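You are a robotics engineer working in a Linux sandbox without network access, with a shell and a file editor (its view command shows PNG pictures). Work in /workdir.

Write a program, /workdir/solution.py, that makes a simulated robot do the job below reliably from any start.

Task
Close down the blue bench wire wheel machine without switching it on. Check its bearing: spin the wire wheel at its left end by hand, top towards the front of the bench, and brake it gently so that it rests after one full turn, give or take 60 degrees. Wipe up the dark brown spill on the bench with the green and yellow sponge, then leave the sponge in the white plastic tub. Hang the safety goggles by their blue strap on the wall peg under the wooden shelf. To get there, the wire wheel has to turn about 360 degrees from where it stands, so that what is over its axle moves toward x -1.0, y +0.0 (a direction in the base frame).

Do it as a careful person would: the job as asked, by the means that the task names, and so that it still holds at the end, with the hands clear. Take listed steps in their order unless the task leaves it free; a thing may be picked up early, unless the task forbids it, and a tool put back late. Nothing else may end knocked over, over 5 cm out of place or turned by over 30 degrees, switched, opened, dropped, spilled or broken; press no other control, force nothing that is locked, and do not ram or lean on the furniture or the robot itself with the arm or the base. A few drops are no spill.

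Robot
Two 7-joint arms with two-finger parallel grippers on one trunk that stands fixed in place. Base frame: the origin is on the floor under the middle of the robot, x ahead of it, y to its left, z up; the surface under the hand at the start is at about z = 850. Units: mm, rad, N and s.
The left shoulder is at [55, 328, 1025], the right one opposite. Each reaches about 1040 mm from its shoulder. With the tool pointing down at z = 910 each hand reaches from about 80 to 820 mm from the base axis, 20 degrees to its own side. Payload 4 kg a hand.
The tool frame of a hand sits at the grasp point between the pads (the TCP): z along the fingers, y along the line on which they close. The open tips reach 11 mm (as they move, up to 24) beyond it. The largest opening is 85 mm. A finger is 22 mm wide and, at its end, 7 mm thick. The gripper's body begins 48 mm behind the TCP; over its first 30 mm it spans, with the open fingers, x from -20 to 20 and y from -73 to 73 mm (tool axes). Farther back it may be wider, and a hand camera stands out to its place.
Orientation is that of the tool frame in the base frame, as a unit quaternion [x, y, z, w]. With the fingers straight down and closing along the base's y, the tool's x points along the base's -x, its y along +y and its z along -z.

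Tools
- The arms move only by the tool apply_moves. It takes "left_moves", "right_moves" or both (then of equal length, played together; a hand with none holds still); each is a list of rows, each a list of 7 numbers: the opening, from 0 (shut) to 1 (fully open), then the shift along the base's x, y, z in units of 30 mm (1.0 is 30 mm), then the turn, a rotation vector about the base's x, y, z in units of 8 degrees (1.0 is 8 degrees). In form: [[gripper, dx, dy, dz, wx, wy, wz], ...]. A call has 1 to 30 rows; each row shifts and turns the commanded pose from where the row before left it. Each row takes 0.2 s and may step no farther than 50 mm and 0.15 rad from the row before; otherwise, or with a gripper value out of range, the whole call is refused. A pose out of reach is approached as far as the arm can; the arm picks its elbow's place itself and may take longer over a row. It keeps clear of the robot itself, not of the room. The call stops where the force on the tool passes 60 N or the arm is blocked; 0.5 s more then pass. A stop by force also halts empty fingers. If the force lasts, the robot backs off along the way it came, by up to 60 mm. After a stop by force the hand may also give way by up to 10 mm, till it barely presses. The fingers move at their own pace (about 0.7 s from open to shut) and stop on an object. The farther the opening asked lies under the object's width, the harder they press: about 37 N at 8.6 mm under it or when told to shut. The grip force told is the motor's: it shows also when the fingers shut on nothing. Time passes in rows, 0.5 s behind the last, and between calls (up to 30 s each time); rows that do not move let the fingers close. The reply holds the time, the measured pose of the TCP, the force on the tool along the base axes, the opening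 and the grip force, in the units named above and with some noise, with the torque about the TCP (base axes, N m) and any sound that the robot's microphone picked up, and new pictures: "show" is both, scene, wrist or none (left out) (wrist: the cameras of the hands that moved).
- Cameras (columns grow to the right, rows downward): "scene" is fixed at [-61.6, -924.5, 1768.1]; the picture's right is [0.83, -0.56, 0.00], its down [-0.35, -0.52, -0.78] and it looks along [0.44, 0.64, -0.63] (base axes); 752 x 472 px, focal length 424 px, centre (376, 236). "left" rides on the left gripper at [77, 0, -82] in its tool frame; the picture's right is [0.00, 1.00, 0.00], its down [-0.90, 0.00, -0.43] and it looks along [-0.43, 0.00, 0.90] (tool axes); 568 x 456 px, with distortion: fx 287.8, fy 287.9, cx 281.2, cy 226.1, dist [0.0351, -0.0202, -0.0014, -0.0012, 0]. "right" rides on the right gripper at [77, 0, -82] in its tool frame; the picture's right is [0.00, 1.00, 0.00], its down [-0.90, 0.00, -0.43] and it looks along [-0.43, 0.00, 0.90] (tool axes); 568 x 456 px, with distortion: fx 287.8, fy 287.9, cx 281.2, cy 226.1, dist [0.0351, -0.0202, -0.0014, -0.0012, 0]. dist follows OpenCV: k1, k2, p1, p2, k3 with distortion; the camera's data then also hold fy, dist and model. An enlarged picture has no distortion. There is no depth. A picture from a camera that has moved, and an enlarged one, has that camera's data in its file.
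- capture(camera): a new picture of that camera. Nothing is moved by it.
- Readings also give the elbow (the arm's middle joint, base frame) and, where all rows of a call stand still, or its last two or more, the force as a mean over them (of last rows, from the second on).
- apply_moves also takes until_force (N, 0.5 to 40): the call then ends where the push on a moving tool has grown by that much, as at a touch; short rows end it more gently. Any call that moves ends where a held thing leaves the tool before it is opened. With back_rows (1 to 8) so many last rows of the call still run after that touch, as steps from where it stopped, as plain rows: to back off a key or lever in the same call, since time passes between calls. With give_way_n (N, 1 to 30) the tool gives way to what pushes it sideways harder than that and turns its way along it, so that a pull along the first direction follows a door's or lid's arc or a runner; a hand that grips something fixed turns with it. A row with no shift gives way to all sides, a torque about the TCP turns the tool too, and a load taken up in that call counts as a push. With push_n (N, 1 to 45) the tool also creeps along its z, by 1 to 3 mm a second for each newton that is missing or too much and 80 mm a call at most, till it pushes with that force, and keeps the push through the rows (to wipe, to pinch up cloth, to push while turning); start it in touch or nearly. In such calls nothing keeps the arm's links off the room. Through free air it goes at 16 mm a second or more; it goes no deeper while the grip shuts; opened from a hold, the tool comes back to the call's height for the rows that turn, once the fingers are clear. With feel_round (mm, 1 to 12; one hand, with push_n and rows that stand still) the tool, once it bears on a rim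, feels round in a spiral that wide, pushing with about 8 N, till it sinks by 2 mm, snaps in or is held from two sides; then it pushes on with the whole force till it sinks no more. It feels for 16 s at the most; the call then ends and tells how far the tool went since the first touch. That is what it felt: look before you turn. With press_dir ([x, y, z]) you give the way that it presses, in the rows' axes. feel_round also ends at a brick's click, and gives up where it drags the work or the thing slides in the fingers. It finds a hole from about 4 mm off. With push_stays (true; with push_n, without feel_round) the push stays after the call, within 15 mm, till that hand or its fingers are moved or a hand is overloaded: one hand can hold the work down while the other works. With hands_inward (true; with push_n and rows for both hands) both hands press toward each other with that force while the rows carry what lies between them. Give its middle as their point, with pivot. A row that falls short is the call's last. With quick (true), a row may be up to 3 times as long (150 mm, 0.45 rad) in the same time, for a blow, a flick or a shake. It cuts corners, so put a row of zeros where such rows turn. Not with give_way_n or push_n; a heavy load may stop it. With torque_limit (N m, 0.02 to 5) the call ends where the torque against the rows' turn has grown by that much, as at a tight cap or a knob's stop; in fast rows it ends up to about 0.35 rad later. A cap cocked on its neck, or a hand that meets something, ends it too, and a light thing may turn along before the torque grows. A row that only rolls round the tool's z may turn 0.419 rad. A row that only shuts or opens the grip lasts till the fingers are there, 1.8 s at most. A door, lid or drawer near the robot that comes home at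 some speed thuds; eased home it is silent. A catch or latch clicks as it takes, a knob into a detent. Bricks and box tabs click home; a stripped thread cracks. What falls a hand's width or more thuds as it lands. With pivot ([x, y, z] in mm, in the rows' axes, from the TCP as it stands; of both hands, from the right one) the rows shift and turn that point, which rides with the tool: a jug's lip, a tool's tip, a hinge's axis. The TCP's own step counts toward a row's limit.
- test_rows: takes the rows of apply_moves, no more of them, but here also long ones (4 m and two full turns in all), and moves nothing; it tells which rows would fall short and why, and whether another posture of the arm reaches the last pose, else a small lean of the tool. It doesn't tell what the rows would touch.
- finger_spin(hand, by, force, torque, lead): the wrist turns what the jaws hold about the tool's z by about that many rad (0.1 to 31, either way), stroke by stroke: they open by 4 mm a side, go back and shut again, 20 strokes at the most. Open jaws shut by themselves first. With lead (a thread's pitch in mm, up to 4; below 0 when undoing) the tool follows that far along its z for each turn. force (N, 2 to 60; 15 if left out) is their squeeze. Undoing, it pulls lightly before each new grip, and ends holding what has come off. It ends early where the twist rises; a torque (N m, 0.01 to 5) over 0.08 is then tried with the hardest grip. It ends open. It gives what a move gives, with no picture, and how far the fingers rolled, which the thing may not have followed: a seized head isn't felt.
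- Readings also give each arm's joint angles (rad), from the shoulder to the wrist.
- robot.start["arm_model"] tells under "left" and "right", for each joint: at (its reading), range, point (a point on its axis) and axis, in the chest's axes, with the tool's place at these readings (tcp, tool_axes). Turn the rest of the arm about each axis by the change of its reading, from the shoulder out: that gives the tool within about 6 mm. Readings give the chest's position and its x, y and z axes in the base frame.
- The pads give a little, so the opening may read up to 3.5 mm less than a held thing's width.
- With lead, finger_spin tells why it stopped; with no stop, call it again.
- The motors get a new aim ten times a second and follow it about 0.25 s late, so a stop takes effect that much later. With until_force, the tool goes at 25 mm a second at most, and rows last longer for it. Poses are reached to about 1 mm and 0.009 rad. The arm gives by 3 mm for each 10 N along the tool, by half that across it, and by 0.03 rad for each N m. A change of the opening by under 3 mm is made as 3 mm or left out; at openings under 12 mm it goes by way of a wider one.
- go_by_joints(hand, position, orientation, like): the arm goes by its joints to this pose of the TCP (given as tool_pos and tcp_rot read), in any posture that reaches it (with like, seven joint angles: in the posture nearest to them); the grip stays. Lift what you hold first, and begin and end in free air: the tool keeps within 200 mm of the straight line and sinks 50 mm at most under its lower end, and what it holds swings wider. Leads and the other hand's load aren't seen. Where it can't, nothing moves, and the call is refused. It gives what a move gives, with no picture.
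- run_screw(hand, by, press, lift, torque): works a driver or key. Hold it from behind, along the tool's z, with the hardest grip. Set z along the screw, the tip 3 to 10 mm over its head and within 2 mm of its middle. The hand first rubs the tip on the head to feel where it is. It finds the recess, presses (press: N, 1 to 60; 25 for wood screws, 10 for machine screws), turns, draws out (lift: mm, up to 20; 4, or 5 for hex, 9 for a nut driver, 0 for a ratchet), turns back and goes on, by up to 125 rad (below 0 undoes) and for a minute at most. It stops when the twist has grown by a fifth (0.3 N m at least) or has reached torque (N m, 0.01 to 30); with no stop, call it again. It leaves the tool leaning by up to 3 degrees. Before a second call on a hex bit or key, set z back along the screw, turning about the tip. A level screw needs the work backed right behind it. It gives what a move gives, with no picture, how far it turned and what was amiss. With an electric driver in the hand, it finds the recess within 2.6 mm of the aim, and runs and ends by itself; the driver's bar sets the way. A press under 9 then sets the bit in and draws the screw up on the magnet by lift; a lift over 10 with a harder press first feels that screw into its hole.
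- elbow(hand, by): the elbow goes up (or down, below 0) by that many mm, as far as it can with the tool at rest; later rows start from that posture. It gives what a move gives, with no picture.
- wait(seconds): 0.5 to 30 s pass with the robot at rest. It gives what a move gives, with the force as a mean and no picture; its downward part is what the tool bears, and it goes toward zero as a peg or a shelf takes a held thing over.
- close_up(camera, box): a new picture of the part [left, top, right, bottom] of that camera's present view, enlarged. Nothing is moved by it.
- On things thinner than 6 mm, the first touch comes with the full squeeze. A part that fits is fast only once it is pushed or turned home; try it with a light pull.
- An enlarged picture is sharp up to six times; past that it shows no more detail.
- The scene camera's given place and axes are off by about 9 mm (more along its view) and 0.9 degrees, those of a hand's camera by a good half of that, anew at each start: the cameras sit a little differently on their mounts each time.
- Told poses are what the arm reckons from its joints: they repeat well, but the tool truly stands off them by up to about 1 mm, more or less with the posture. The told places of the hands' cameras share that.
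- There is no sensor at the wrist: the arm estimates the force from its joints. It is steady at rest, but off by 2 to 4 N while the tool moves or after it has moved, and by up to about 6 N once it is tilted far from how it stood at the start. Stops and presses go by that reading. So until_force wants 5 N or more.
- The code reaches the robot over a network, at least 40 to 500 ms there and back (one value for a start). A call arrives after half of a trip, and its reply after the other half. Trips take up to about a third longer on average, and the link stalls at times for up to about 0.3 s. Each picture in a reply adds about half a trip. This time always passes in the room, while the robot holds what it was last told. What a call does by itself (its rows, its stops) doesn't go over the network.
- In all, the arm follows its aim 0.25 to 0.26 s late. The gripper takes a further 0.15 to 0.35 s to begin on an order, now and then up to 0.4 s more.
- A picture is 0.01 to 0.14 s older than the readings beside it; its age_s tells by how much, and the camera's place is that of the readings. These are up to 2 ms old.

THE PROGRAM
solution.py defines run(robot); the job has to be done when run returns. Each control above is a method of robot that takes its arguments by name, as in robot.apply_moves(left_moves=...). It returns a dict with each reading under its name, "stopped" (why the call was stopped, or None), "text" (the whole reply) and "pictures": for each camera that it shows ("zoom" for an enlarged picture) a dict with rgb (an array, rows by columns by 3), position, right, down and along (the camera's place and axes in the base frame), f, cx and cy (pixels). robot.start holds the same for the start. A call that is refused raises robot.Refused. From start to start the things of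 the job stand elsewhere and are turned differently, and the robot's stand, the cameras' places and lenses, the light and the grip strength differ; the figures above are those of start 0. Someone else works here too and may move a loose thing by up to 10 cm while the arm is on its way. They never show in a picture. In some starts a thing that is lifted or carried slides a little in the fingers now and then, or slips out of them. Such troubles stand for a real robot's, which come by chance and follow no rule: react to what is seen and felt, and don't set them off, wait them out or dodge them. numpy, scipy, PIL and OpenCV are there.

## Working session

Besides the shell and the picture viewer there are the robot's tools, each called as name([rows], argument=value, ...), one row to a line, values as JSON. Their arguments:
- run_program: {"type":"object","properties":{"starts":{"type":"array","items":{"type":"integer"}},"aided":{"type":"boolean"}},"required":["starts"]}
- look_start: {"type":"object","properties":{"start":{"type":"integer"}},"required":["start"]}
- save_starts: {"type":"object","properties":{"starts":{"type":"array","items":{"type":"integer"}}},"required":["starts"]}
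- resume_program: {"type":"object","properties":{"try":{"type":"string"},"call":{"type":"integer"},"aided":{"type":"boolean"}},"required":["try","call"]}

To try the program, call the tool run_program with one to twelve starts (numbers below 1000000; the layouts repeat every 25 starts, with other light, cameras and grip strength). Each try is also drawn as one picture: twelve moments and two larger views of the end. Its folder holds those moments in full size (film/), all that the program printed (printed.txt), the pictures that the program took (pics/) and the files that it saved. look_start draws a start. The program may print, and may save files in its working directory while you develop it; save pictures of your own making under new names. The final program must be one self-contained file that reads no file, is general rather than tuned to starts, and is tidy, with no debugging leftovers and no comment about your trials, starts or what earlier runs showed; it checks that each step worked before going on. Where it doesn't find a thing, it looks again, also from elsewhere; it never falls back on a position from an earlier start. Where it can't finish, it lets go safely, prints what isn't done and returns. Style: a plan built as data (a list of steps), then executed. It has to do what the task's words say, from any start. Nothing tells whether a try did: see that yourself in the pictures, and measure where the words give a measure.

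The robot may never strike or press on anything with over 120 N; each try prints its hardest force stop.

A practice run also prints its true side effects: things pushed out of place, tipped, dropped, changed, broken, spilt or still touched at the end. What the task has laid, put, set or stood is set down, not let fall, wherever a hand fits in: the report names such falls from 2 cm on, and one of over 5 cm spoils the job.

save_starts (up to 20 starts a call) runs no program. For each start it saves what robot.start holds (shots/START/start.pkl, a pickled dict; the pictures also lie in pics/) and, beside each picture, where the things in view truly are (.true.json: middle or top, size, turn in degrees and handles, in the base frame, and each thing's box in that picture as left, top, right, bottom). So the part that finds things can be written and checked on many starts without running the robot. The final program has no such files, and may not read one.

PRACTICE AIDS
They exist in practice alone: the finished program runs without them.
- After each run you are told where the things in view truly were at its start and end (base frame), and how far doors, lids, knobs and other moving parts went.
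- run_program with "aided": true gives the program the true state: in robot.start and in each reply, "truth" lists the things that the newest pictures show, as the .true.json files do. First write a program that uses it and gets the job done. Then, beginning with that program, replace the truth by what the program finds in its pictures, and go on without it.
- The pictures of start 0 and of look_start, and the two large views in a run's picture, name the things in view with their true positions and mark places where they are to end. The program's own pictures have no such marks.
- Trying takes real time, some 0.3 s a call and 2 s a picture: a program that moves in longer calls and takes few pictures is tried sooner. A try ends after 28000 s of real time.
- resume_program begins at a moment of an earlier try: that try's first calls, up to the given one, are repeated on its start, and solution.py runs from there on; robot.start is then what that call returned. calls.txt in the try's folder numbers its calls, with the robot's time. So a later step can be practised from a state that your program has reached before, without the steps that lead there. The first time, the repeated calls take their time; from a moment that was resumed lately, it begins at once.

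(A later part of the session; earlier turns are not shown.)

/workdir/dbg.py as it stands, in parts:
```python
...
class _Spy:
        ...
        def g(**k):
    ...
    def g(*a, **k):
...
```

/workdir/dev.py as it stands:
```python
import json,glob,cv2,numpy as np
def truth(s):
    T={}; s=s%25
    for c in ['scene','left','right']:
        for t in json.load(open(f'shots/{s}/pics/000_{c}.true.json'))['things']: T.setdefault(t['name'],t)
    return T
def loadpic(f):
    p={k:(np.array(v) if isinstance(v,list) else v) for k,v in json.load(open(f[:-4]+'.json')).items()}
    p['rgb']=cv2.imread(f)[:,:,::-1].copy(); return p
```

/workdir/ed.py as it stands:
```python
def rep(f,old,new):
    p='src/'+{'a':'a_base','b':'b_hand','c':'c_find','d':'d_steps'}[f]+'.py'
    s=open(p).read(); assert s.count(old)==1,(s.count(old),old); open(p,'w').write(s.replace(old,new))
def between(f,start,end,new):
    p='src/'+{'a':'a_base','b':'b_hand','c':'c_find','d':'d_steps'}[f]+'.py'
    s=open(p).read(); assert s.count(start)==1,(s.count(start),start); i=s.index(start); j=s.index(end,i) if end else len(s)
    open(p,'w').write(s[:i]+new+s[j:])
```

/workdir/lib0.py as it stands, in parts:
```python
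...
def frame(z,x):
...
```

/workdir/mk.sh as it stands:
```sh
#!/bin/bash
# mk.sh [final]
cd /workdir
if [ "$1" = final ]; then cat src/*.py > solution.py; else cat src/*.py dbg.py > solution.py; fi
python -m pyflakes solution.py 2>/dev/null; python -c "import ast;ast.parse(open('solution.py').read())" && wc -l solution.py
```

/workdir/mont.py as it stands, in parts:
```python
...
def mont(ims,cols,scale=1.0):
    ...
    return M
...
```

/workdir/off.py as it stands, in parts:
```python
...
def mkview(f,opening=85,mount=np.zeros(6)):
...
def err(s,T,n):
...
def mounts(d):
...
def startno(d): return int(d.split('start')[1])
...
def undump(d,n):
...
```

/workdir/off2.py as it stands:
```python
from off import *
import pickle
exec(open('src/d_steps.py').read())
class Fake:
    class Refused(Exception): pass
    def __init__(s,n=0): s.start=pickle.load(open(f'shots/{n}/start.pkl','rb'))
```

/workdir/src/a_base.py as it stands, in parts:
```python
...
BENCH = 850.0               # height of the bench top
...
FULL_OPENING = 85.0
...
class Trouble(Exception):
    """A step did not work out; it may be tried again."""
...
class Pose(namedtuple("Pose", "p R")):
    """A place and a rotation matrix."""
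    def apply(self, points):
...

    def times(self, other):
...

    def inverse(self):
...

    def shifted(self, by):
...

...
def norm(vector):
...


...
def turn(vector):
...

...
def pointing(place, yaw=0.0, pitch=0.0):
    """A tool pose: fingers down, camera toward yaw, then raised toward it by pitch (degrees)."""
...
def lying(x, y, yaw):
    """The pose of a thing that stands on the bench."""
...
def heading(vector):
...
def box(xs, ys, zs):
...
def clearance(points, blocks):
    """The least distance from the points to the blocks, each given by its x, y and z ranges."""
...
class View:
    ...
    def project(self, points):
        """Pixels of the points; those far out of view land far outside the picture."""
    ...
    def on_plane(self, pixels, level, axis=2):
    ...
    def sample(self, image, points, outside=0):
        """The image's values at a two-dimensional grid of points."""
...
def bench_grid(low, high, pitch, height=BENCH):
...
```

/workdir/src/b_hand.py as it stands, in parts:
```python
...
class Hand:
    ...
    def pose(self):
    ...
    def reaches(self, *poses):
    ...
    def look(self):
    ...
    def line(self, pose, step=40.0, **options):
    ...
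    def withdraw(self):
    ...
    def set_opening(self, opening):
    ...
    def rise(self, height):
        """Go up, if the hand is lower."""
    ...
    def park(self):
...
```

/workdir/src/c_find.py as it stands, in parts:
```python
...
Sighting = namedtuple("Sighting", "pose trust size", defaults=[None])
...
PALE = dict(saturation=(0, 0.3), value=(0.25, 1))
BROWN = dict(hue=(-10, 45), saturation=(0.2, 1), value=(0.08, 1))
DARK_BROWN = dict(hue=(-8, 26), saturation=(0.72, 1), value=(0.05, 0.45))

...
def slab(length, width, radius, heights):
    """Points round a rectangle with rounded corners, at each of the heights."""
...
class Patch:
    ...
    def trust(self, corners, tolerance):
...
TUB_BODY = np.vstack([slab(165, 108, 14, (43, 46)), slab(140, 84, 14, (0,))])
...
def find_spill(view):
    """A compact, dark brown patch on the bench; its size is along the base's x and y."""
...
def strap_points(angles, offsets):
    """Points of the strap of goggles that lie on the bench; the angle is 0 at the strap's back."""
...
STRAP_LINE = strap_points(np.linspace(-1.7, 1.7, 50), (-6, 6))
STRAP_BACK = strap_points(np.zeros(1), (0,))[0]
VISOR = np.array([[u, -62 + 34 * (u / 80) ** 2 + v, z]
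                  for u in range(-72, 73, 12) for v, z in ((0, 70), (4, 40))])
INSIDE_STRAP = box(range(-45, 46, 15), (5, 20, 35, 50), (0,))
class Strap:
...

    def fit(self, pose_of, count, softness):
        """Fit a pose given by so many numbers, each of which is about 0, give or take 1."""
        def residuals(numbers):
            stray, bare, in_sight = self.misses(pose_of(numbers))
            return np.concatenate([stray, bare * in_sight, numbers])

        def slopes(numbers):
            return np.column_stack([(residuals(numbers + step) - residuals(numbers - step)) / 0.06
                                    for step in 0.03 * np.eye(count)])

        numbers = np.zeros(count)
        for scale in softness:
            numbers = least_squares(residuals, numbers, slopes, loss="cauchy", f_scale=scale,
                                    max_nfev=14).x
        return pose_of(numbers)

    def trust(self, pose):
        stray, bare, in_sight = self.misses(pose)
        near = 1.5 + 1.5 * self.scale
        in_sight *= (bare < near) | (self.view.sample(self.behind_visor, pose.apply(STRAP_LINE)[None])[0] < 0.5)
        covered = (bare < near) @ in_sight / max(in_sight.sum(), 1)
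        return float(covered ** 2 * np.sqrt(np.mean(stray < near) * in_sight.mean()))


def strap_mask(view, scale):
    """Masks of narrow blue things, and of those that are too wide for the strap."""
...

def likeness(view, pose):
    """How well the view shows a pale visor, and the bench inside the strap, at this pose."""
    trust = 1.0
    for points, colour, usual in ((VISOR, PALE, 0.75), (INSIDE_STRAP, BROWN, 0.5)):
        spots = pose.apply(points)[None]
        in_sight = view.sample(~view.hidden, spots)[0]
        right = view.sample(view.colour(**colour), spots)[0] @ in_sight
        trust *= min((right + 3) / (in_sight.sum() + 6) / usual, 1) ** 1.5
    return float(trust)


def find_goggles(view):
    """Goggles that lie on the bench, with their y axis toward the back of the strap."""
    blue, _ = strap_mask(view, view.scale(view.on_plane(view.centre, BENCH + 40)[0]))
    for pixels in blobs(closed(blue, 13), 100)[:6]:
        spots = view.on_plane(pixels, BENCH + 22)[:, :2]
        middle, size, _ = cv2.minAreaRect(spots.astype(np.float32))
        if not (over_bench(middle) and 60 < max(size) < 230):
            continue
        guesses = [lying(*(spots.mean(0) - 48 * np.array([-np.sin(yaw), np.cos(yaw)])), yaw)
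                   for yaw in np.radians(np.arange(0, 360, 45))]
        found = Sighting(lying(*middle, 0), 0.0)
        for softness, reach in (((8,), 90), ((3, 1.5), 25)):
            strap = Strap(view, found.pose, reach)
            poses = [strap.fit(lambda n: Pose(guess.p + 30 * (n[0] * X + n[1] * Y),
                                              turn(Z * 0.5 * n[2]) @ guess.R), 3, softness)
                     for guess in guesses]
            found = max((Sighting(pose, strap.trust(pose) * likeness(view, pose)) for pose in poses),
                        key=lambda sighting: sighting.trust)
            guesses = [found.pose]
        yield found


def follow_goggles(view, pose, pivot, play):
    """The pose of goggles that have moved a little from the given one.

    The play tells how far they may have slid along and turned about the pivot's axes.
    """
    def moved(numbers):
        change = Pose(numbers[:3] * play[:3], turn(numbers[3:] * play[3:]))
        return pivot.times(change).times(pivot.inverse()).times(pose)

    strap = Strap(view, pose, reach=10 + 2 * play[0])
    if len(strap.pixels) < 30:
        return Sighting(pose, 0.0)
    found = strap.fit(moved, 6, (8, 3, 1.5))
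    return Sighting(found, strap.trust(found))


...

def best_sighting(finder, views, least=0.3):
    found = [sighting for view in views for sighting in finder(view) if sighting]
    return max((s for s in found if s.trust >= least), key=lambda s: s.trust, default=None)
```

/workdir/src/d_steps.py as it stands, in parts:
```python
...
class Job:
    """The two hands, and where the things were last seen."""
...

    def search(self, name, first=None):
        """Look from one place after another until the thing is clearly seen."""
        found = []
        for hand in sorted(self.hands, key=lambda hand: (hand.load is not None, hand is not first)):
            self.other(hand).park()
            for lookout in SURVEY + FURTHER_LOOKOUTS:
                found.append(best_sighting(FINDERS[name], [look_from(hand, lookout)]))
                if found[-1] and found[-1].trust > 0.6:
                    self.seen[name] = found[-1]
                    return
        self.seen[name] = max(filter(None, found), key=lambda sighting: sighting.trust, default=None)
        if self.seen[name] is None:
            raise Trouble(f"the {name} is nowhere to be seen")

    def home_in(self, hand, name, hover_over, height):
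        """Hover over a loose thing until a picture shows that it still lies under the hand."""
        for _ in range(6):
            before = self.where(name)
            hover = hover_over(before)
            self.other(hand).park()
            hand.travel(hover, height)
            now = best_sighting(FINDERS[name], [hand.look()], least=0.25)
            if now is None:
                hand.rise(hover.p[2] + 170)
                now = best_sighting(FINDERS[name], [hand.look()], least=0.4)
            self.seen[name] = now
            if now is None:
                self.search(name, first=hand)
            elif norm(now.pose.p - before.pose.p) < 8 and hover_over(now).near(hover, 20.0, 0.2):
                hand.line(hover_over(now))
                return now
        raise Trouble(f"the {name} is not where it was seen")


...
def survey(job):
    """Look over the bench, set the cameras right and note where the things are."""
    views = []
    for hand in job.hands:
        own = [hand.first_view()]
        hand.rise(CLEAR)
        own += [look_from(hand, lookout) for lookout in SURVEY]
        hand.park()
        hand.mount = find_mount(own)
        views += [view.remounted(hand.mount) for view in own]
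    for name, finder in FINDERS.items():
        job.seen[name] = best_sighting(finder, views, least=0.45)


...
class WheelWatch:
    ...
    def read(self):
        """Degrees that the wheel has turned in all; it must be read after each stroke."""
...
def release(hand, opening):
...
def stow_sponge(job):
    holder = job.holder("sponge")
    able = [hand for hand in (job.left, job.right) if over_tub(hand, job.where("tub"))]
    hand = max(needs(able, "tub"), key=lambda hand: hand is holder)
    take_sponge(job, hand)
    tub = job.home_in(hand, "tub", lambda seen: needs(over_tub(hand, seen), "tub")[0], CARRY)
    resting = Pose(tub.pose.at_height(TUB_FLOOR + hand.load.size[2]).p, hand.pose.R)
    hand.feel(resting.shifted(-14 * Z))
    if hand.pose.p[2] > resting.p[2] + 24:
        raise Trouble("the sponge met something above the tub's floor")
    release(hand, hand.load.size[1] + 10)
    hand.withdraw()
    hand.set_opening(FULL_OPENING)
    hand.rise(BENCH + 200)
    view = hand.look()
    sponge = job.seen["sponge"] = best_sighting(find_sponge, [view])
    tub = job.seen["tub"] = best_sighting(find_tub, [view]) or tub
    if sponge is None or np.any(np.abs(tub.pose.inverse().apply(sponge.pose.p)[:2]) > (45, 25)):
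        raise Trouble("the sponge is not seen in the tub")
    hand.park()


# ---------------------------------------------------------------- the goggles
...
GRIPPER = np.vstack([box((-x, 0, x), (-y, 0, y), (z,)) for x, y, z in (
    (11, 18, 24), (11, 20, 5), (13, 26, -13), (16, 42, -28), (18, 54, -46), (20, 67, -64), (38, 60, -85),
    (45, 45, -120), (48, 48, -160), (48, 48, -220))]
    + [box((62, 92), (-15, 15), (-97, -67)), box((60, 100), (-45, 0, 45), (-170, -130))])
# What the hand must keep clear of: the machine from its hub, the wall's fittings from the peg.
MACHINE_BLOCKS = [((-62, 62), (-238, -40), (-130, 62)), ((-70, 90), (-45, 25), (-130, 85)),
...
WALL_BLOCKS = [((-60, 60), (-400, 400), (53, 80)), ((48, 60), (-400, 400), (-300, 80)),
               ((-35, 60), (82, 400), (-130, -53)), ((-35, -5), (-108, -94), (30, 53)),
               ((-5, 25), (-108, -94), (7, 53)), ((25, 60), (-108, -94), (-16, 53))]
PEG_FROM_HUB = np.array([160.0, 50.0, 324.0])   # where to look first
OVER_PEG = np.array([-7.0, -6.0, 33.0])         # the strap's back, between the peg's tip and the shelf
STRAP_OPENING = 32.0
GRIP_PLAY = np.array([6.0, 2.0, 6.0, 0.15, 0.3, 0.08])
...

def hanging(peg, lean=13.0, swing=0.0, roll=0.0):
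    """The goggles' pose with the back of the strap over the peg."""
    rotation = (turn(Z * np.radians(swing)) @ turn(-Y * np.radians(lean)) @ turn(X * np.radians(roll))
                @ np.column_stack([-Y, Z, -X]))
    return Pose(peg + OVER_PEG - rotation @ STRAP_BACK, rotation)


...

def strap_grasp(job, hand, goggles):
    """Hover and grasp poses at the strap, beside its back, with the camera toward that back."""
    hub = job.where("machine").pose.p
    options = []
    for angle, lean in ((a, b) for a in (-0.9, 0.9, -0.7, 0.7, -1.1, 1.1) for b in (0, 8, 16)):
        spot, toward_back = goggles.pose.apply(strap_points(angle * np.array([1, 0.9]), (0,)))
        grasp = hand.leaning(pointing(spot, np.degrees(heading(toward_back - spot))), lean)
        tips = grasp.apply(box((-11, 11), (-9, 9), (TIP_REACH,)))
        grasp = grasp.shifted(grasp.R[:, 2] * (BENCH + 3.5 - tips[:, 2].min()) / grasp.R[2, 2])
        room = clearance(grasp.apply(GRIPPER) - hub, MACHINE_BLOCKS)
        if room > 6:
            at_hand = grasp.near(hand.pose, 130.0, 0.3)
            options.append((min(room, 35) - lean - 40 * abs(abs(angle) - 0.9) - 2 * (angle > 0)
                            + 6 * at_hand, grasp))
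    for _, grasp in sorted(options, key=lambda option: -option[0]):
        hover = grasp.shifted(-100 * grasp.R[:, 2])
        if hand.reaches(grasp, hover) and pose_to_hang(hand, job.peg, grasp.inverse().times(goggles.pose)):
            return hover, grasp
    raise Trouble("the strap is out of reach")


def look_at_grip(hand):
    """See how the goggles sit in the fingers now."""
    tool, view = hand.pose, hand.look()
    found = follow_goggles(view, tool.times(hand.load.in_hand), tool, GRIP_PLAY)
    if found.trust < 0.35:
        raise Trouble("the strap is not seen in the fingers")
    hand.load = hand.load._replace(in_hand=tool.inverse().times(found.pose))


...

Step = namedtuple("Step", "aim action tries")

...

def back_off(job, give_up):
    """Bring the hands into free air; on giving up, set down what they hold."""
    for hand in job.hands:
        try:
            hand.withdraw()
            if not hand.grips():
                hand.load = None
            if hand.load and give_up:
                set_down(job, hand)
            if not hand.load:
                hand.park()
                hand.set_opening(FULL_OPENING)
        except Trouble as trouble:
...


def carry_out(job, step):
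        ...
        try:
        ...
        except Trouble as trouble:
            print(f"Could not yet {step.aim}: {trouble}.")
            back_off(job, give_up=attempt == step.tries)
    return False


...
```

View /workdir/v/m.png

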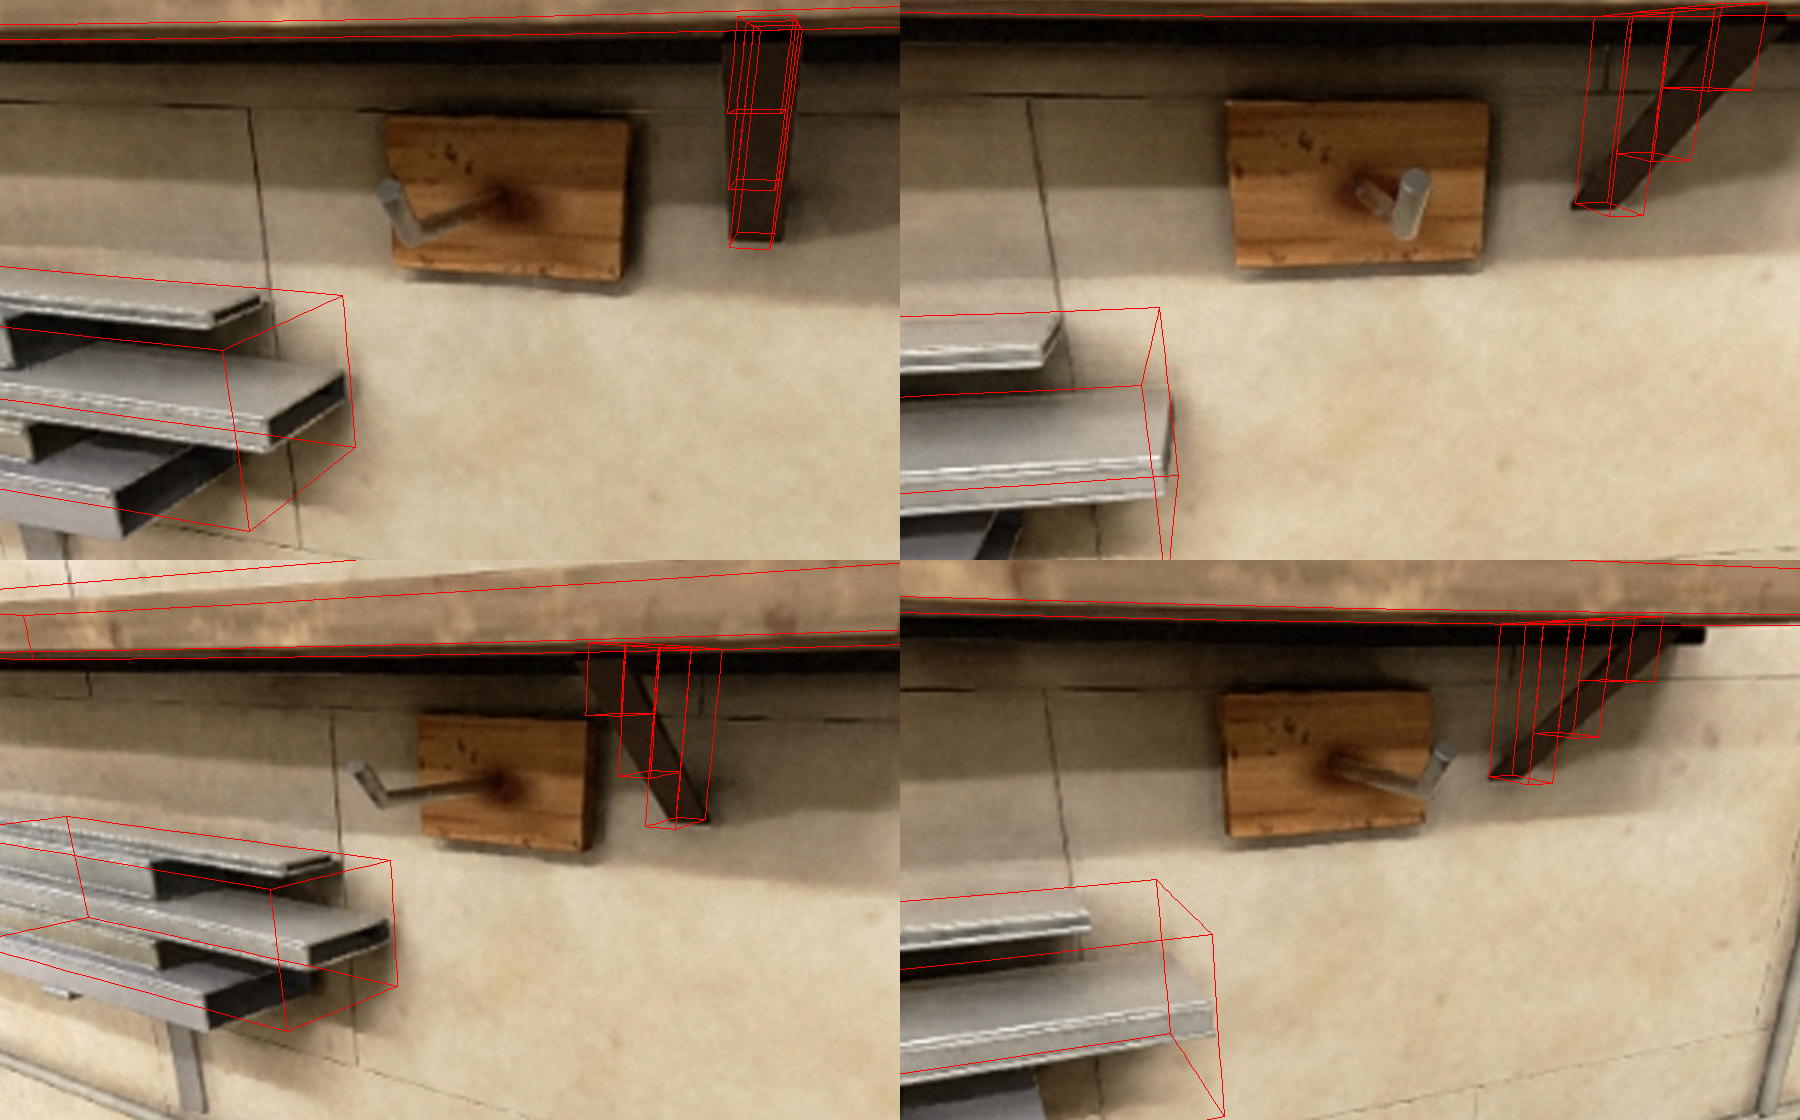

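```bash
cd /workdir && python - <<'E'
from ed import *
between('c','    def fit(self, pose_of','    def trust(self, pose)','''    def fit(self, pose_of, count, softness, stiffness=1.0):
        """Fit a pose given by so many numbers, each of which is about 0, give or take 1."""
        def residuals(numbers):
            stray, bare, in_sight = self.misses(pose_of(numbers))
            misses = np.concatenate([stray, bare * in_sight])
            return np.concatenate([scale * np.sqrt(np.log1p((misses / scale) ** 2)), stiffness * numbers])

        def slopes(numbers):
            return np.column_stack([(residuals(numbers + step) - residuals(numbers - step)) / 0.06
                                    for step in 0.03 * np.eye(count)])

        numbers = np.zeros(count)
        for scale in softness:
            numbers = least_squares(residuals, numbers, slopes, max_nfev=14).x
        return pose_of(numbers)

''')
rep('c','def follow_goggles(view, pose, pivot, play):','def follow_goggles(view, pose, pivot, play, stiffness=1.0):')
rep('c','strap.fit(moved, 6, (8, 3, 1.5))','strap.fit(moved, 6, (8, 3, 1.5), stiffness)')
E
cat > t16.py <<'E'
from off import *
import sys
from multiprocessing import Pool
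def desc(p): return np.r_[p.apply([0,0,37]),np.degrees(heading(p.R[:,0])),np.degrees(np.arccos(min(p.R[2,2],1)))]
C=[]
for d in sorted(glob.glob(f'runs/014_start*')):
    first=None
    for f in sorted(glob.glob(d+'/d*_foll.pkl'))[:3]:
        n=int(os.path.basename(f)[1:3]); (v,pose,pivot,play),k,T=undump(d[5:],n)
        if play[0]>10: continue
        if first is None: first=v.tool.inverse().times(pose); continue
        t=T['safety goggles']; C.append((v,first,np.r_[t['centre'],t['yaw'],t['tilt']]))
play=np.array([6.0, 2.0, 6.0, 0.15, 0.3, 0.08])
def one(a):
    i,w,pert=a; v,first,tt=C[i]
    ch=Pose(np.array(pert[:3],float),turn(np.radians(pert[3:])))
    piv=Pose(np.array([0,0,12.]),np.eye(3)); pr=v.tool.times(piv).times(ch).times(piv.inverse()).times(first)
    r=follow_goggles(v,pr,v.tool,play,w) if w else Sighting(pr,0)
    x=desc(r.pose)-tt; x[3]=(x[3]+180)%360-180; x[:3]=v.tool.R.T@x[:3]
    return np.r_[x,v.tool.inverse().times(r.pose).apply(STRAP_BACK)-first.apply(STRAP_BACK),r.trust*10]
with Pool(os.cpu_count()) as p:
  for pert in ([0]*6,[0,0,8,0,0,0],[8,0,0,0,0,0],[0,0,0,0,15,0]):
    print(pert)
    for w in (0,1,3,6):
        E=np.array(p.map(one,[(i,w,pert) for i in range(len(C))])); print('  ',w,E.mean(0),E.std(0))
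E
nproc; time OMP_NUM_THREADS=1 python t16.py
```

```text
2
[0, 0, 0, 0, 0, 0]
   0 [ 3.6  0.5  0.9  1.  -0.8  0.   0.   0.   0. ] [1.6 1.4 1.  1.7 1.4 0.  0.  0.  0. ]
   1 [-2.   1.3  4.   0.8  4.  -1.2  1.4 -3.5  6. ] [2.2 1.6 4.2 3.2 1.7 0.8 1.3 2.8 0.2]
   3 [-1.8  1.2  3.4  0.4  3.5 -1.4  1.3 -3.1  6. ] [2.1 1.6 3.3 2.3 1.5 0.7 1.4 2.6 0.3]
   6 [-1.4  0.9  2.   0.2  2.6 -1.5  1.2 -3.2  6. ] [2.1 1.7 2.1 1.7 1.  0.8 1.4 2.  0.2]
[0, 0, 8, 0, 0, 0]
   0 [ 3.6  0.5  8.9  1.  -0.8  0.   0.   8.   0. ] [1.6 1.4 1.  1.7 1.4 0.  0.  0.  0. ]
   1 [-2.9  2.3  9.8  0.1  5.3 -2.1  1.9  0.7  6.1] [2.1 2.3 5.6 1.9 1.7 0.9 1.6 3.7 0.2]
   3 [-2.8  1.4  8.1 -0.8  4.2 -2.2  1.5  0.8  6.1] [2.  1.9 4.  1.7 1.5 0.9 1.7 2.5 0.2]
   6 [-2.7  1.   7.  -1.2  3.2 -2.2  1.4  1.2  6.1] [2.  1.7 2.5 1.9 1.3 0.9 1.9 1.7 0.2]
[8, 0, 0, 0, 0, 0]
   0 [11.6  0.5  0.9  1.  -0.8  8.   0.   0.   0. ] [1.6 1.4 1.  1.7 1.4 0.  0.  0.  0. ]
   1 [-0.7  1.8  2.7  0.1  4.3  3.1  3.7 -5.2  5.9] [2.  2.  5.  3.9 1.5 1.1 4.  3.9 0.3]
   3 [-0.4  1.8  2.   0.3  3.9  3.1  3.6 -5.3  5.9] [2.1 1.9 4.4 3.1 2.  1.1 4.  3.6 0.3]
   6 [ 0.4  1.4  0.1 -0.4  2.9  3.1  3.3 -5.5  5.8] [2.1 2.2 3.  2.8 1.6 1.2 4.1 3.3 0.3]
[0, 0, 0, 0, 15, 0]
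   0 [ -2.6   0.5  -1.3  -5.6  10.5  -0.8   0.  -16.2   0. ] [1.6 1.4 1.  8.1 1.4 0.1 0.  0.1 0. ]
   1 [ -1.3   0.3  -2.2  -4.8   6.5   0.    0.1 -12.    5.5] [2.  1.6 3.  4.4 1.9 0.6 0.8 1.5 0.3]
   3 [ -1.    0.6  -2.   -4.1   5.8  -0.2   0.3 -10.9   5.5] [2.1 1.5 2.4 4.2 2.3 0.7 0.8 1.9 0.3]
   6 [ -1.1   0.5  -0.8  -4.3   7.6  -0.1   0.  -11.8   5.4] [2.  1.4 1.6 5.5 1.7 0.7 0.6 1.8 0.2]
real	0m26.878s
user	0m50.249s
sys	0m0.197s
```

```bash
cd /workdir && cat > sh.py <<'E'
"""sh.py RUN n... : show dumps with all sightings"""
from off import *
from mont import mont
import sys
ims=[]
for n in sys.argv[2:]:
    d=sys.argv[1]
    if ':' in n: d,n=n.split(':'); d=sys.argv[1][:4]+'start'+d
    a,k,T=undump(d,int(n))
    if callable(a[0]): v=a[1][0]; xs=[x for x in a[0](v) if x]; name=a[0].__name__
    else: v=a[0]; xs=[follow_goggles(*a,**k)]; name='find_goggles'
    im=v.rgb[:,:,::-1].copy()
    if name=='find_goggles':
        b,w=strap_mask(v, v.scale(v.on_plane(v.centre, BENCH + 40)[0])); im[b]=(255,0,255)
    for x in xs:
        pts={'find_goggles':np.vstack([STRAP_LINE,VISOR]),'find_tub':TUB_BODY}.get(name, slab(*(x.size[:2] if x.size is not None else (20,20)),6,(x.size[2] if x.size is not None and len(x.size)>2 else 0,)))
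        if x.trust>0.05 or len(xs)<3:
            for p in v.project(x.pose.apply(pts)): cv2.circle(im,tuple(np.int32(np.clip(p,-999,999)).tolist()),1,(0,255,255),-1)
    print(n,name,[(x.pose.p.round().tolist(),round(np.degrees(heading(x.pose.R[:,0]))),round(x.trust,2)) for x in xs],'tool',v.tool.p)
    ims.append(im)
cv2.imwrite('v/m.png',mont(ims,min(len(ims),4),1 if len(ims)<4 else 0.85))
E
python sh.py 014_start220 9 10 15; grep -B1 -A1 "dump 9\|dump 10\|dump 15" runs/014_start220/log.txt | head -3;  grep -B3 "dump 9" runs/014_start220/log.txt | head -2
```

```text
9 find_goggles [([518.0, -469.0, 850.0], 174, 0.18), ([660.0, -425.0, 850.0], -98, 0.17)] tool [ 575.2 -532.3  977.6]
10 find_goggles [([518.0, -469.0, 850.0], 173, 0.24), ([663.0, -403.0, 850.0], -82, 0.3), ([590.0, 229.0, 850.0], 147, 0.07)] tool [ 555.  -524.5 1147.2]
15 find_goggles [([519.0, -469.0, 850.0], 174, 0.23), ([659.0, -428.0, 850.0], -97, 0.27)] tool [ 572.7 -534.2  977.6]
 158 capture {'camera': 'right'}
# dump 9
# best_sighting find_goggles None
 156 t323 go r [ 566.4 -528.8 1130.4] F [ 1.6 -0.4  1.5] w 32.4 g 0.0 q [-0.4  0.6  0.   0.8 -0.   1.8 -2.1]  
 157 t325 ap r [ 575.2 -532.3  977.6] F [2.3 0.4 1.7] w 32.4 g 0.1 q [-0.4  0.6  0.   1.2 -0.   1.3 -2.1]  
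```

View /workdir/v/m.png

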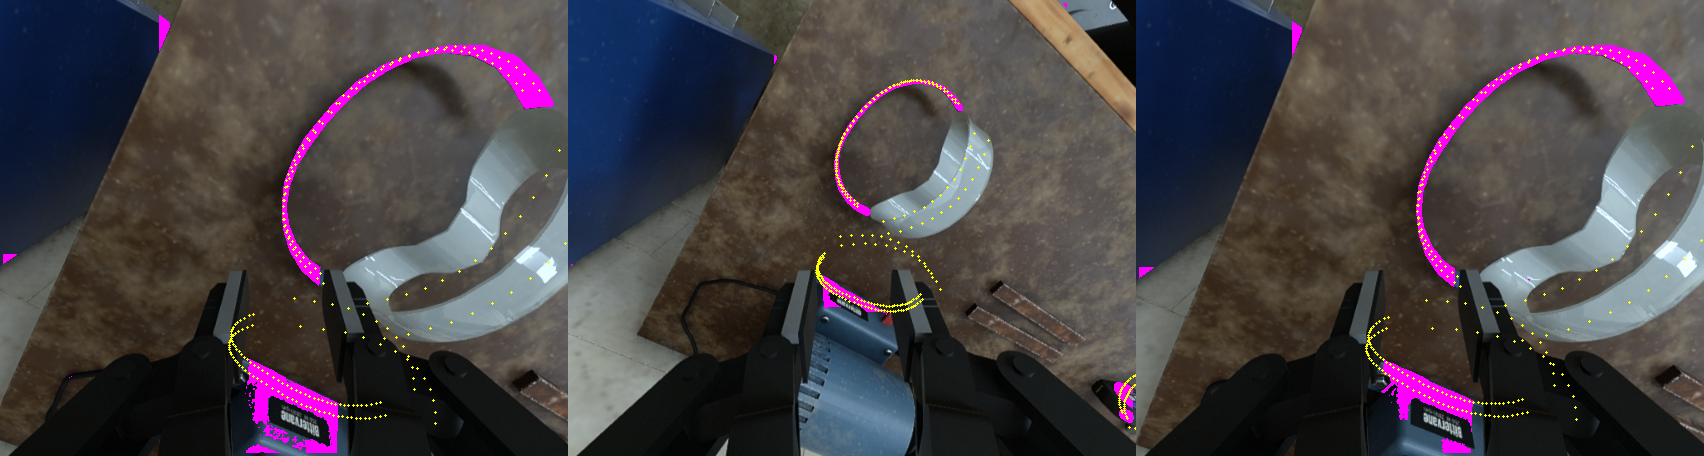

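```bash
cd /workdir && python - <<'E'
from ed import *
between('c','def likeness(','def find_goggles','''def likeness(view, pose):
    """How well the view shows the bench inside the strap, and a paler visor, at this pose."""
    smooth = cv2.GaussianBlur(view.rgb, (0, 0), 1)
    inside, visor = (view.sample(smooth, spots)[view.sample(view.hidden, spots, outside=1) < 0.5]
                     for spots in (pose.apply(INSIDE_STRAP)[None], pose.apply(VISOR)[None]))
    bench = np.median(inside[:, 2]) if len(inside) else 60.0
    is_bench = inside[:, 0] > inside[:, 2]
    is_visor = (visor.min(1) > 0.62 * visor.max(1)) & (visor[:, 2] > 1.2 * bench + 5)
    return float(np.prod([min((right.sum() + 3) / (len(right) + 6) / 0.7, 1) ** 1.5
                          for right in (is_bench, is_visor)]))


''')
rep('c','BROWN = dict(hue=(-10, 45), saturation=(0.2, 1), value=(0.08, 1))\nDARK','DARK')
E
cat > t17.py <<'E'
"""goggles finder on all survey + hover views"""
from off import *
import sys
from multiprocessing import Pool
def one(d):
    T=truth(startno(d)%25); m=mounts(d)['right']; V=[(mkview(f,85,m),T) for f in sorted(glob.glob(d+'/pics/*_right.png'))[:4]]
    for f in sorted(glob.glob(d+'/d*_best.pkl'))[:14]:
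        a,k,t=undump(d[5:],int(re.findall(r'/d(\d+)',f)[0]))
        if a[0] is find_goggles: V.append((a[1][0],t))
    o=d[-3:]+' '; bad=[]
    for i,(v,t) in enumerate(V):
        xs=list(find_goggles(v)); g=[x for x in xs if norm(err(x,t,'safety goggles')[:2])<12 and abs(err(x,t,'safety goggles')[2])<15]
        o+=('| ' if i==4 else '')+(f'{max(x.trust for x in g):.2f} ' if g else '-    ')
        if g and i>3: o+=str(err(g[0],t,'safety goggles').round().astype(int))
        bad+=[(round(x.trust,2),i) for x in xs if not any(x is y for y in g)]
    return o+f' BAD {sorted(bad)[::-1][:2]}'
with Pool(2) as p:
    for o in p.map(one,sorted(glob.glob(f'runs/{sys.argv[1]}_start*'))): print(o)
E
time OMP_NUM_THREADS=1 python t17.py '01[34]'
```

```text
101 0.90 0.94 0.89 0.70  BAD [(0.31, 3), (0.12, 3)]
103 -    -    0.72 -     BAD [(0.2, 3), (0.17, 3)]
110 1.00 0.96 0.69 -     BAD [(0.2, 1), (0.19, 2)]
112 1.00 0.91 0.44 -     BAD [(0.12, 0), (0.1, 3)]
117 -    -    0.71 0.49  BAD [(0.2, 0), (0.0, 3)]
121 -    -    0.93 -     BAD [(0.39, 3), (0.09, 3)]
202 0.97 0.64 0.96 0.60 | 0.76 [ 1 -1 -3] BAD [(0.13, 0), (0.11, 4)]
203 -    -    0.72 -    | 0.70 [ 1  1 -5] BAD [(0.2, 3), (0.14, 0)]
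204 1.00 0.64 0.57 0.88 | 0.78 [-1  1 -4] BAD [(0.16, 0), (0.13, 0)]
205 0.91 1.00 -    -     BAD [(0.32, 2), (0.25, 0)]
206 0.86 1.00 0.73 1.00 | 0.80 [ 0  0 -1] BAD [(0.24, 2), (0.21, 3)]
207 0.98 0.65 0.87 0.55 | 0.66 [ 0  0 -3] BAD [(0.16, 3), (0.14, 2)]
208 1.00 1.00 -    0.86 | 0.98 [ 1  1 -2] BAD [(0.18, 3), (0.15, 4)]
209 1.00 1.00 0.88 0.86 | 0.78 [ 1  0 -3] BAD [(0.26, 4), (0.21, 3)]
210 1.00 0.96 -    -    | 0.85 [ 0  1 -4]0.81 [-1  0 -4] BAD [(0.26, 0), (0.2, 0)]
213 0.98 0.92 0.58 0.79 | 0.70 [-1  0 -6]0.73 [ 0  1 -2] BAD [(0.02, 5)]
214 1.00 1.00 -    -    | -    0.33 [ 2 -2  1]0.98 [ 1 -2 -5] BAD [(0.95, 4), (0.23, 2)]
220 0.79 0.81 0.89 -    | 0.59 [ 1 -1 -2]1.00 [ 2 -1 -3]0.81 [ 0 -1 -2]0.63 [ 1 -1 -2]0.99 [ 1 -1 -3]0.81 [ 0 -1 -2]0.66 [ 1 -1 -3]0.99 [ 1 -1 -3]0.81 [ 0 -1 -4] BAD [(0.44, 5), (0.33, 11)]
real	1m8.779s
user	1m56.801s
sys	0m0.383s
```

```bash
cd /workdir && python - <<'E'
from ed import *
rep('c','def best_sighting(finder, views, least=0.3):','def best_sighting(finder, views, least=0.42):')
rep('d','[hand.look()], least=0.25)','[hand.look()])')
rep('d','[hand.look()], least=0.4)','[hand.look()])')
rep('d','best_sighting(finder, views, least=0.45)','best_sighting(finder, views)')
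rep('d','''               ((-35, 60), (82, 400), (-130, -53)), ((-35, -5), (-108, -94), (30, 53)),
               ((-5, 25), (-108, -94), (7, 53)), ((25, 60), (-108, -94), (-16, 53))]''',
'''               ((-20, 60), (79, 400), (-104, -84)), ((-20, 60), (115, 400), (-150, -53)),
               ((-35, -5), (-108, -90), (30, 53)), ((-5, 25), (-108, -90), (7, 53)),
               ((25, 60), (-108, -90), (-16, 53))]''')
rep('d','''# What the hand must keep clear of:''','''# Points on the outside of the goggles, in their own frame.
GOGGLES = np.vstack([strap_points(np.linspace(-1.95, 1.95, 27), (-9, 9)), VISOR,
                     box((-83, 83), (-35, -20, -5), (20, 40, 60))])
# What the hand must keep clear of:''')
between('d','def hanging(','def strap_grasp','''def hanging(peg, lean=13.0, swing=0.0, roll=0.0, aside=0.0):
    """The goggles' pose with the back of the strap over the peg."""
    rotation = (turn(Z * np.radians(swing)) @ turn(-Y * np.radians(lean)) @ turn(X * np.radians(roll))
                @ np.column_stack([-Y, Z, -X]))
    return Pose(peg + OVER_PEG + aside * Y - rotation @ STRAP_BACK, rotation)


def pose_to_hang(hand, peg, in_hand):
    """The tool's pose that brings the strap over the peg with the most room to spare, or None."""
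    points = np.vstack([in_hand.inverse().apply(GRIPPER), GOGGLES])
    options = []
    for aside in (-3, -9):
        for lean, swing, roll in box((5, 13, 21), (-10, 0, 10, 20), (-10, -5, 0, 5)):
            goggles = hanging(peg, lean, swing, roll, aside)
            spots = goggles.apply(points) - peg
            room = clearance(np.vstack([spots - drop * Z for drop in (0, 17, 34)]), WALL_BLOCKS)
            if room > 0:
                awry = abs(lean - 13) + abs(swing - 5) + abs(roll) + abs(aside)
                options.append((min(room, 12) - awry / 5, goggles.times(in_hand.inverse())))
    ranked = (tool for _, tool in sorted(options, key=lambda option: -option[0]))
    return next((tool for tool in ranked if hand.reaches(tool, tool.shifted(-200 * X))), None)


''')
rep('d','OVER_PEG = np.array([-7.0, -6.0, 33.0]) ','OVER_PEG = np.array([-10.0, 0.0, 33.0]) ')
rep('d','tool, GRIP_PLAY)','tool, GRIP_PLAY, stiffness=6.0)')
E
cat > t18.py <<'E'
from off2 import *
job=Job(Fake()); hand=job.right
for ang in (-0.9,0.9,0.7,1.1,-0.7,-1.1):
    g=lying(400,-400,0)
    spot, tb = g.apply(strap_points(ang * np.array([1, 0.9]), (0,)))
    grasp=pointing([*spot[:2],877.5],np.degrees(heading(tb-spot))); ih=grasp.inverse().times(g)
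    for P in ([810,-100,1304.],[1010,-50,1304.]):
        P=np.array(P); t=time.time(); tool=pose_to_hang(hand,P,ih); t=time.time()-t
        if tool is None: print(ang,None); continue
        G=tool.times(ih); R=G.R@np.column_stack([-Y,Z,-X]).T; e=Rotation.from_matrix(R).as_euler('ZYX',degrees=True)
        f=lambda pts:[round(clearance(np.vstack([pts-P-d*Z for d in (0,17,34)]),[b])) for b in WALL_BLOCKS]
        print(ang,'swing,lean,roll',e*[1,-1,1],G.apply(STRAP_BACK)-P,'tool',tool.p-P,'grip',f(tool.apply(GRIPPER)),'gog',f(G.apply(GOGGLES)),round(t,2))
E
python t18.py
```

```text
-0.9 swing,lean,roll [20.  5.  0.] [-10.  -3.  33.] tool [-46.9  52.   11.2] grip [15, 65, 48, 54, 67, 92, 120] gog [19, 30, 19, 44, 28, 15, 18] 0.06
-0.9 swing,lean,roll [20.  5.  0.] [-10.  -3.  33.] tool [-46.9  52.   11.2] grip [15, 65, 48, 54, 67, 92, 120] gog [19, 30, 19, 44, 28, 15, 18] 0.06
0.9 swing,lean,roll [-0. 13. -5.] [-10.  -3.  33.] tool [-24.  -68.8  14.8] grip [2, 44, 109, 140, 4, 2, 27] gog [17, 41, 6, 42, 23, 11, 35] 0.05
0.9 swing,lean,roll [-0. 13. -5.] [-10.  -3.  33.] tool [-24.  -68.8  14.8] grip [2, 44, 109, 140, 4, 2, 27] gog [17, 41, 6, 42, 23, 11, 35] 0.05
0.7 swing,lean,roll [ 0. 21. -5.] [-10.  -3.  33.] tool [-23.8 -58.   19.5] grip [5, 42, 101, 118, 12, 15, 33] gog [16, 25, 6, 42, 23, 10, 30] 0.05
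0.7 swing,lean,roll [ 0. 21. -5.] [-10.  -3.  33.] tool [-23.8 -58.   19.5] grip [5, 42, 101, 118, 12, 15, 33] gog [16, 25, 6, 42, 23, 10, 30] 0.06
1.1 swing,lean,roll [-10.  13.  -5.] [-10.  -3.  33.] tool [-34.7 -74.1   6.2] grip [20, 54, 101, 131, 6, 8, 36] gog [17, 29, 5, 39, 24, 20, 48] 0.06
1.1 swing,lean,roll [-10.  13.  -5.] [-10.  -3.  33.] tool [-34.7 -74.1   6.2] grip [20, 54, 101, 131, 6, 8, 36] gog [17, 29, 5, 39, 24, 20, 48] 0.06
-0.7 swing,lean,roll [  0.  13. -10.] [-10.  -3.  33.] tool [-22.4  48.1   7.9] grip [10, 42, 47, 56, 86, 110, 120] gog [16, 40, 14, 49, 18, 9, 35] 0.07
-0.7 swing,lean,roll [10.  5. -5.] [-10.  -3.  33.] tool [-35.1  46.2  14.4] grip [8, 55, 54, 63, 68, 94, 122] gog [19, 43, 10, 44, 23, 10, 26] 0.08
-1.1 swing,lean,roll [20.  5. -0.] [-10.  -3.  33.] tool [-48.8  59.5   1.8] grip [28, 67, 39, 39, 86, 109, 128] gog [19, 30, 19, 44, 28, 15, 18] 0.06
-1.1 swing,lean,roll [20.  5. -0.] [-10.  -3.  33.] tool [-48.8  59.5   1.8] grip [28, 67, 39, 39, 86, 109, 128] gog [19, 30, 19, 44, 28, 15, 18] 0.06
```

```bash
cd /workdir && python - <<'E'
from ed import *
rep('d','def hanging(peg, lean=13.0, swing=0.0, roll=0.0, aside=0.0):','def hanging(peg, lean=13.0, swing=0.0, roll=0.0):')
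rep('d','peg + OVER_PEG + aside * Y - rotation','peg + OVER_PEG - rotation')
rep('d','for aside in (-3, -9):','for shift in box((0, -12), (-3, -9), (0,)):')
rep('d','hanging(peg, lean, swing, roll, aside)','hanging(peg + shift, lean, swing, roll)')
rep('d','abs(roll) + abs(aside)','abs(roll) + norm(shift)')
rep('d',' - 2 * (angle > 0)',' - 15 * (angle > 0)')
rep('d','''    release(hand, hand.load.size[1] + 10)
    hand.withdraw()
    hand.set_opening(FULL_OPENING)
    hand.rise(BENCH + 200)
''','''    hand.line(hand.pose.shifted(2 * Z))
    release(hand, hand.load.size[1] + 3)        # wider fingers would jam in the tub
    hand.withdraw()
    hand.rise(BENCH + 200)
''')
rep('d','''        raise Trouble("the sponge is not seen in the tub")
    hand.park()
''','''        raise Trouble("the sponge is not seen in the tub")
    hand.park()
    hand.set_opening(FULL_OPENING)
''')
rep('d','''            print(f"Could not yet {step.aim}: {trouble}.")
''','''            print(f"Could not yet {step.aim}: {trouble}.")
            if attempt > 1:
                job.forget(step.things)
''')
rep('d','''    def search(self, name, first=None):''','''    def forget(self, names):
        self.seen.update(dict.fromkeys(names))

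    def search(self, name, first=None):''')
between('d','Step = namedtuple','def back_off','''# The things of a step are looked for afresh if it fails more than once.
Step = namedtuple("Step", "aim action things tries")

PLAN = [
    Step("look over the bench", survey, [], 2),
    Step("spin the wire wheel through one turn and brake it", spin_wheel, ["machine"], 4),
    Step("wipe up the spill with the sponge", wipe_spill, ["sponge"], 6),
    Step("leave the sponge in the tub", stow_sponge, ["sponge", "tub"], 6),
    Step("hang the goggles on the peg", hang_goggles, ["goggles"], 6),
]


''')
E
python t18.py | uniq -w 60; ./mk.sh
```

```text
-0.9 swing,lean,roll [ 0. 13. -5.] [-22.  -9.  33.] tool [-33.4  53.3   3.8] grip [19, 53, 47, 51, 103, 117, 127] gog [17, 53, 12, 48, 19, 17, 46] 0.12
0.9 swing,lean,roll [ 0. 13. -0.] [-22.  -9.  33.] tool [-34.7 -73.3   9.2] grip [15, 55, 116, 146, 5, 8, 36] gog [18, 55, 5, 41, 24, 17, 45] 0.09
0.7 swing,lean,roll [-0. 13. -5.] [-22.  -3.  33.] tool [-37.5 -58.   21.5] grip [6, 57, 113, 131, 14, 19, 44] gog [17, 53, 6, 42, 23, 19, 47] 0.09
1.1 swing,lean,roll [ 0. 13. -5.] [-22.  -3.  33.] tool [-34.  -77.3   6.2] grip [18, 54, 117, 146, 5, 6, 34] gog [17, 53, 6, 42, 23, 19, 47] 0.09
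-0.7 swing,lean,roll [ 0. 13. -5.] [-22.  -9.  33.] tool [-35.4  43.8  12.3] grip [13, 55, 55, 67, 90, 113, 120] gog [17, 53, 12, 48, 19, 17, 46] 0.11
-1.1 swing,lean,roll [-0. 13. -5.] [-22.  -9.  33.] tool [-31.2  60.1  -6. ] grip [31, 52, 39, 36, 118, 121, 133] gog [17, 53, 12, 48, 19, 17, 46] 0.11
-1.1 swing,lean,roll [10.  5. -0.] [-22.  -3.  33.] tool [-49.3  65.3   1.8] grip [27, 70, 39, 36, 107, 125, 143] gog [19, 56, 17, 40, 28, 17, 39] 0.11
1467 solution.py
```

```bash
cd /workdir && cat > wv.py <<'E'
"""before/after of the spill for a run"""
from off import *
from mont import mont
import sys
out=[]
for d in sorted(glob.glob(f'runs/{sys.argv[1]}_start*')):
    L=open(d+'/log.txt').read(); m=mounts(d)
    c=np.array(re.findall(r'find_spill \[([^\]]*)\]',L)[0].split(),float)
    grid=bench_grid(c[:2]-90,c[:2]+90,0.8)[::-1,::-1]
    best=None; after=None
    for f in sorted(glob.glob(d+'/pics/*_[lr]*.png')):
        j=json.load(open(f[:-3]+'json')); h='left' if 'left' in f else 'right'; n=int(os.path.basename(f)[:3])
        v=mkview(f,85 if n<30 else 38,m[h]); 
        if n<30:
            s=[x for x in find_spill(v) if norm(x.pose.p-c)<20]
            if s and (best is None or s[0].trust/v.scale(c)>best[0]): best=(s[0].trust/v.scale(c),v)
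        elif abs(v.tool.p[2]-1065)<4 and norm((v.eye-c)[:2])<90: after=v
    for v in (best[1],after):
        im=np.zeros((225,225,3)) if v is None else v.sample(v.rgb,grid)[...,::-1]
        im=np.clip(im*110/max(np.median(im[...,2]),1),0,255).astype(np.uint8).copy(); cv2.putText(im,d[-3:],(3,14),0,0.5,(255,255,255)); out.append(im)
cv2.imwrite('v/m.png',mont(out,8,1))
E
python wv.py 014
```

```text
(no output)
```

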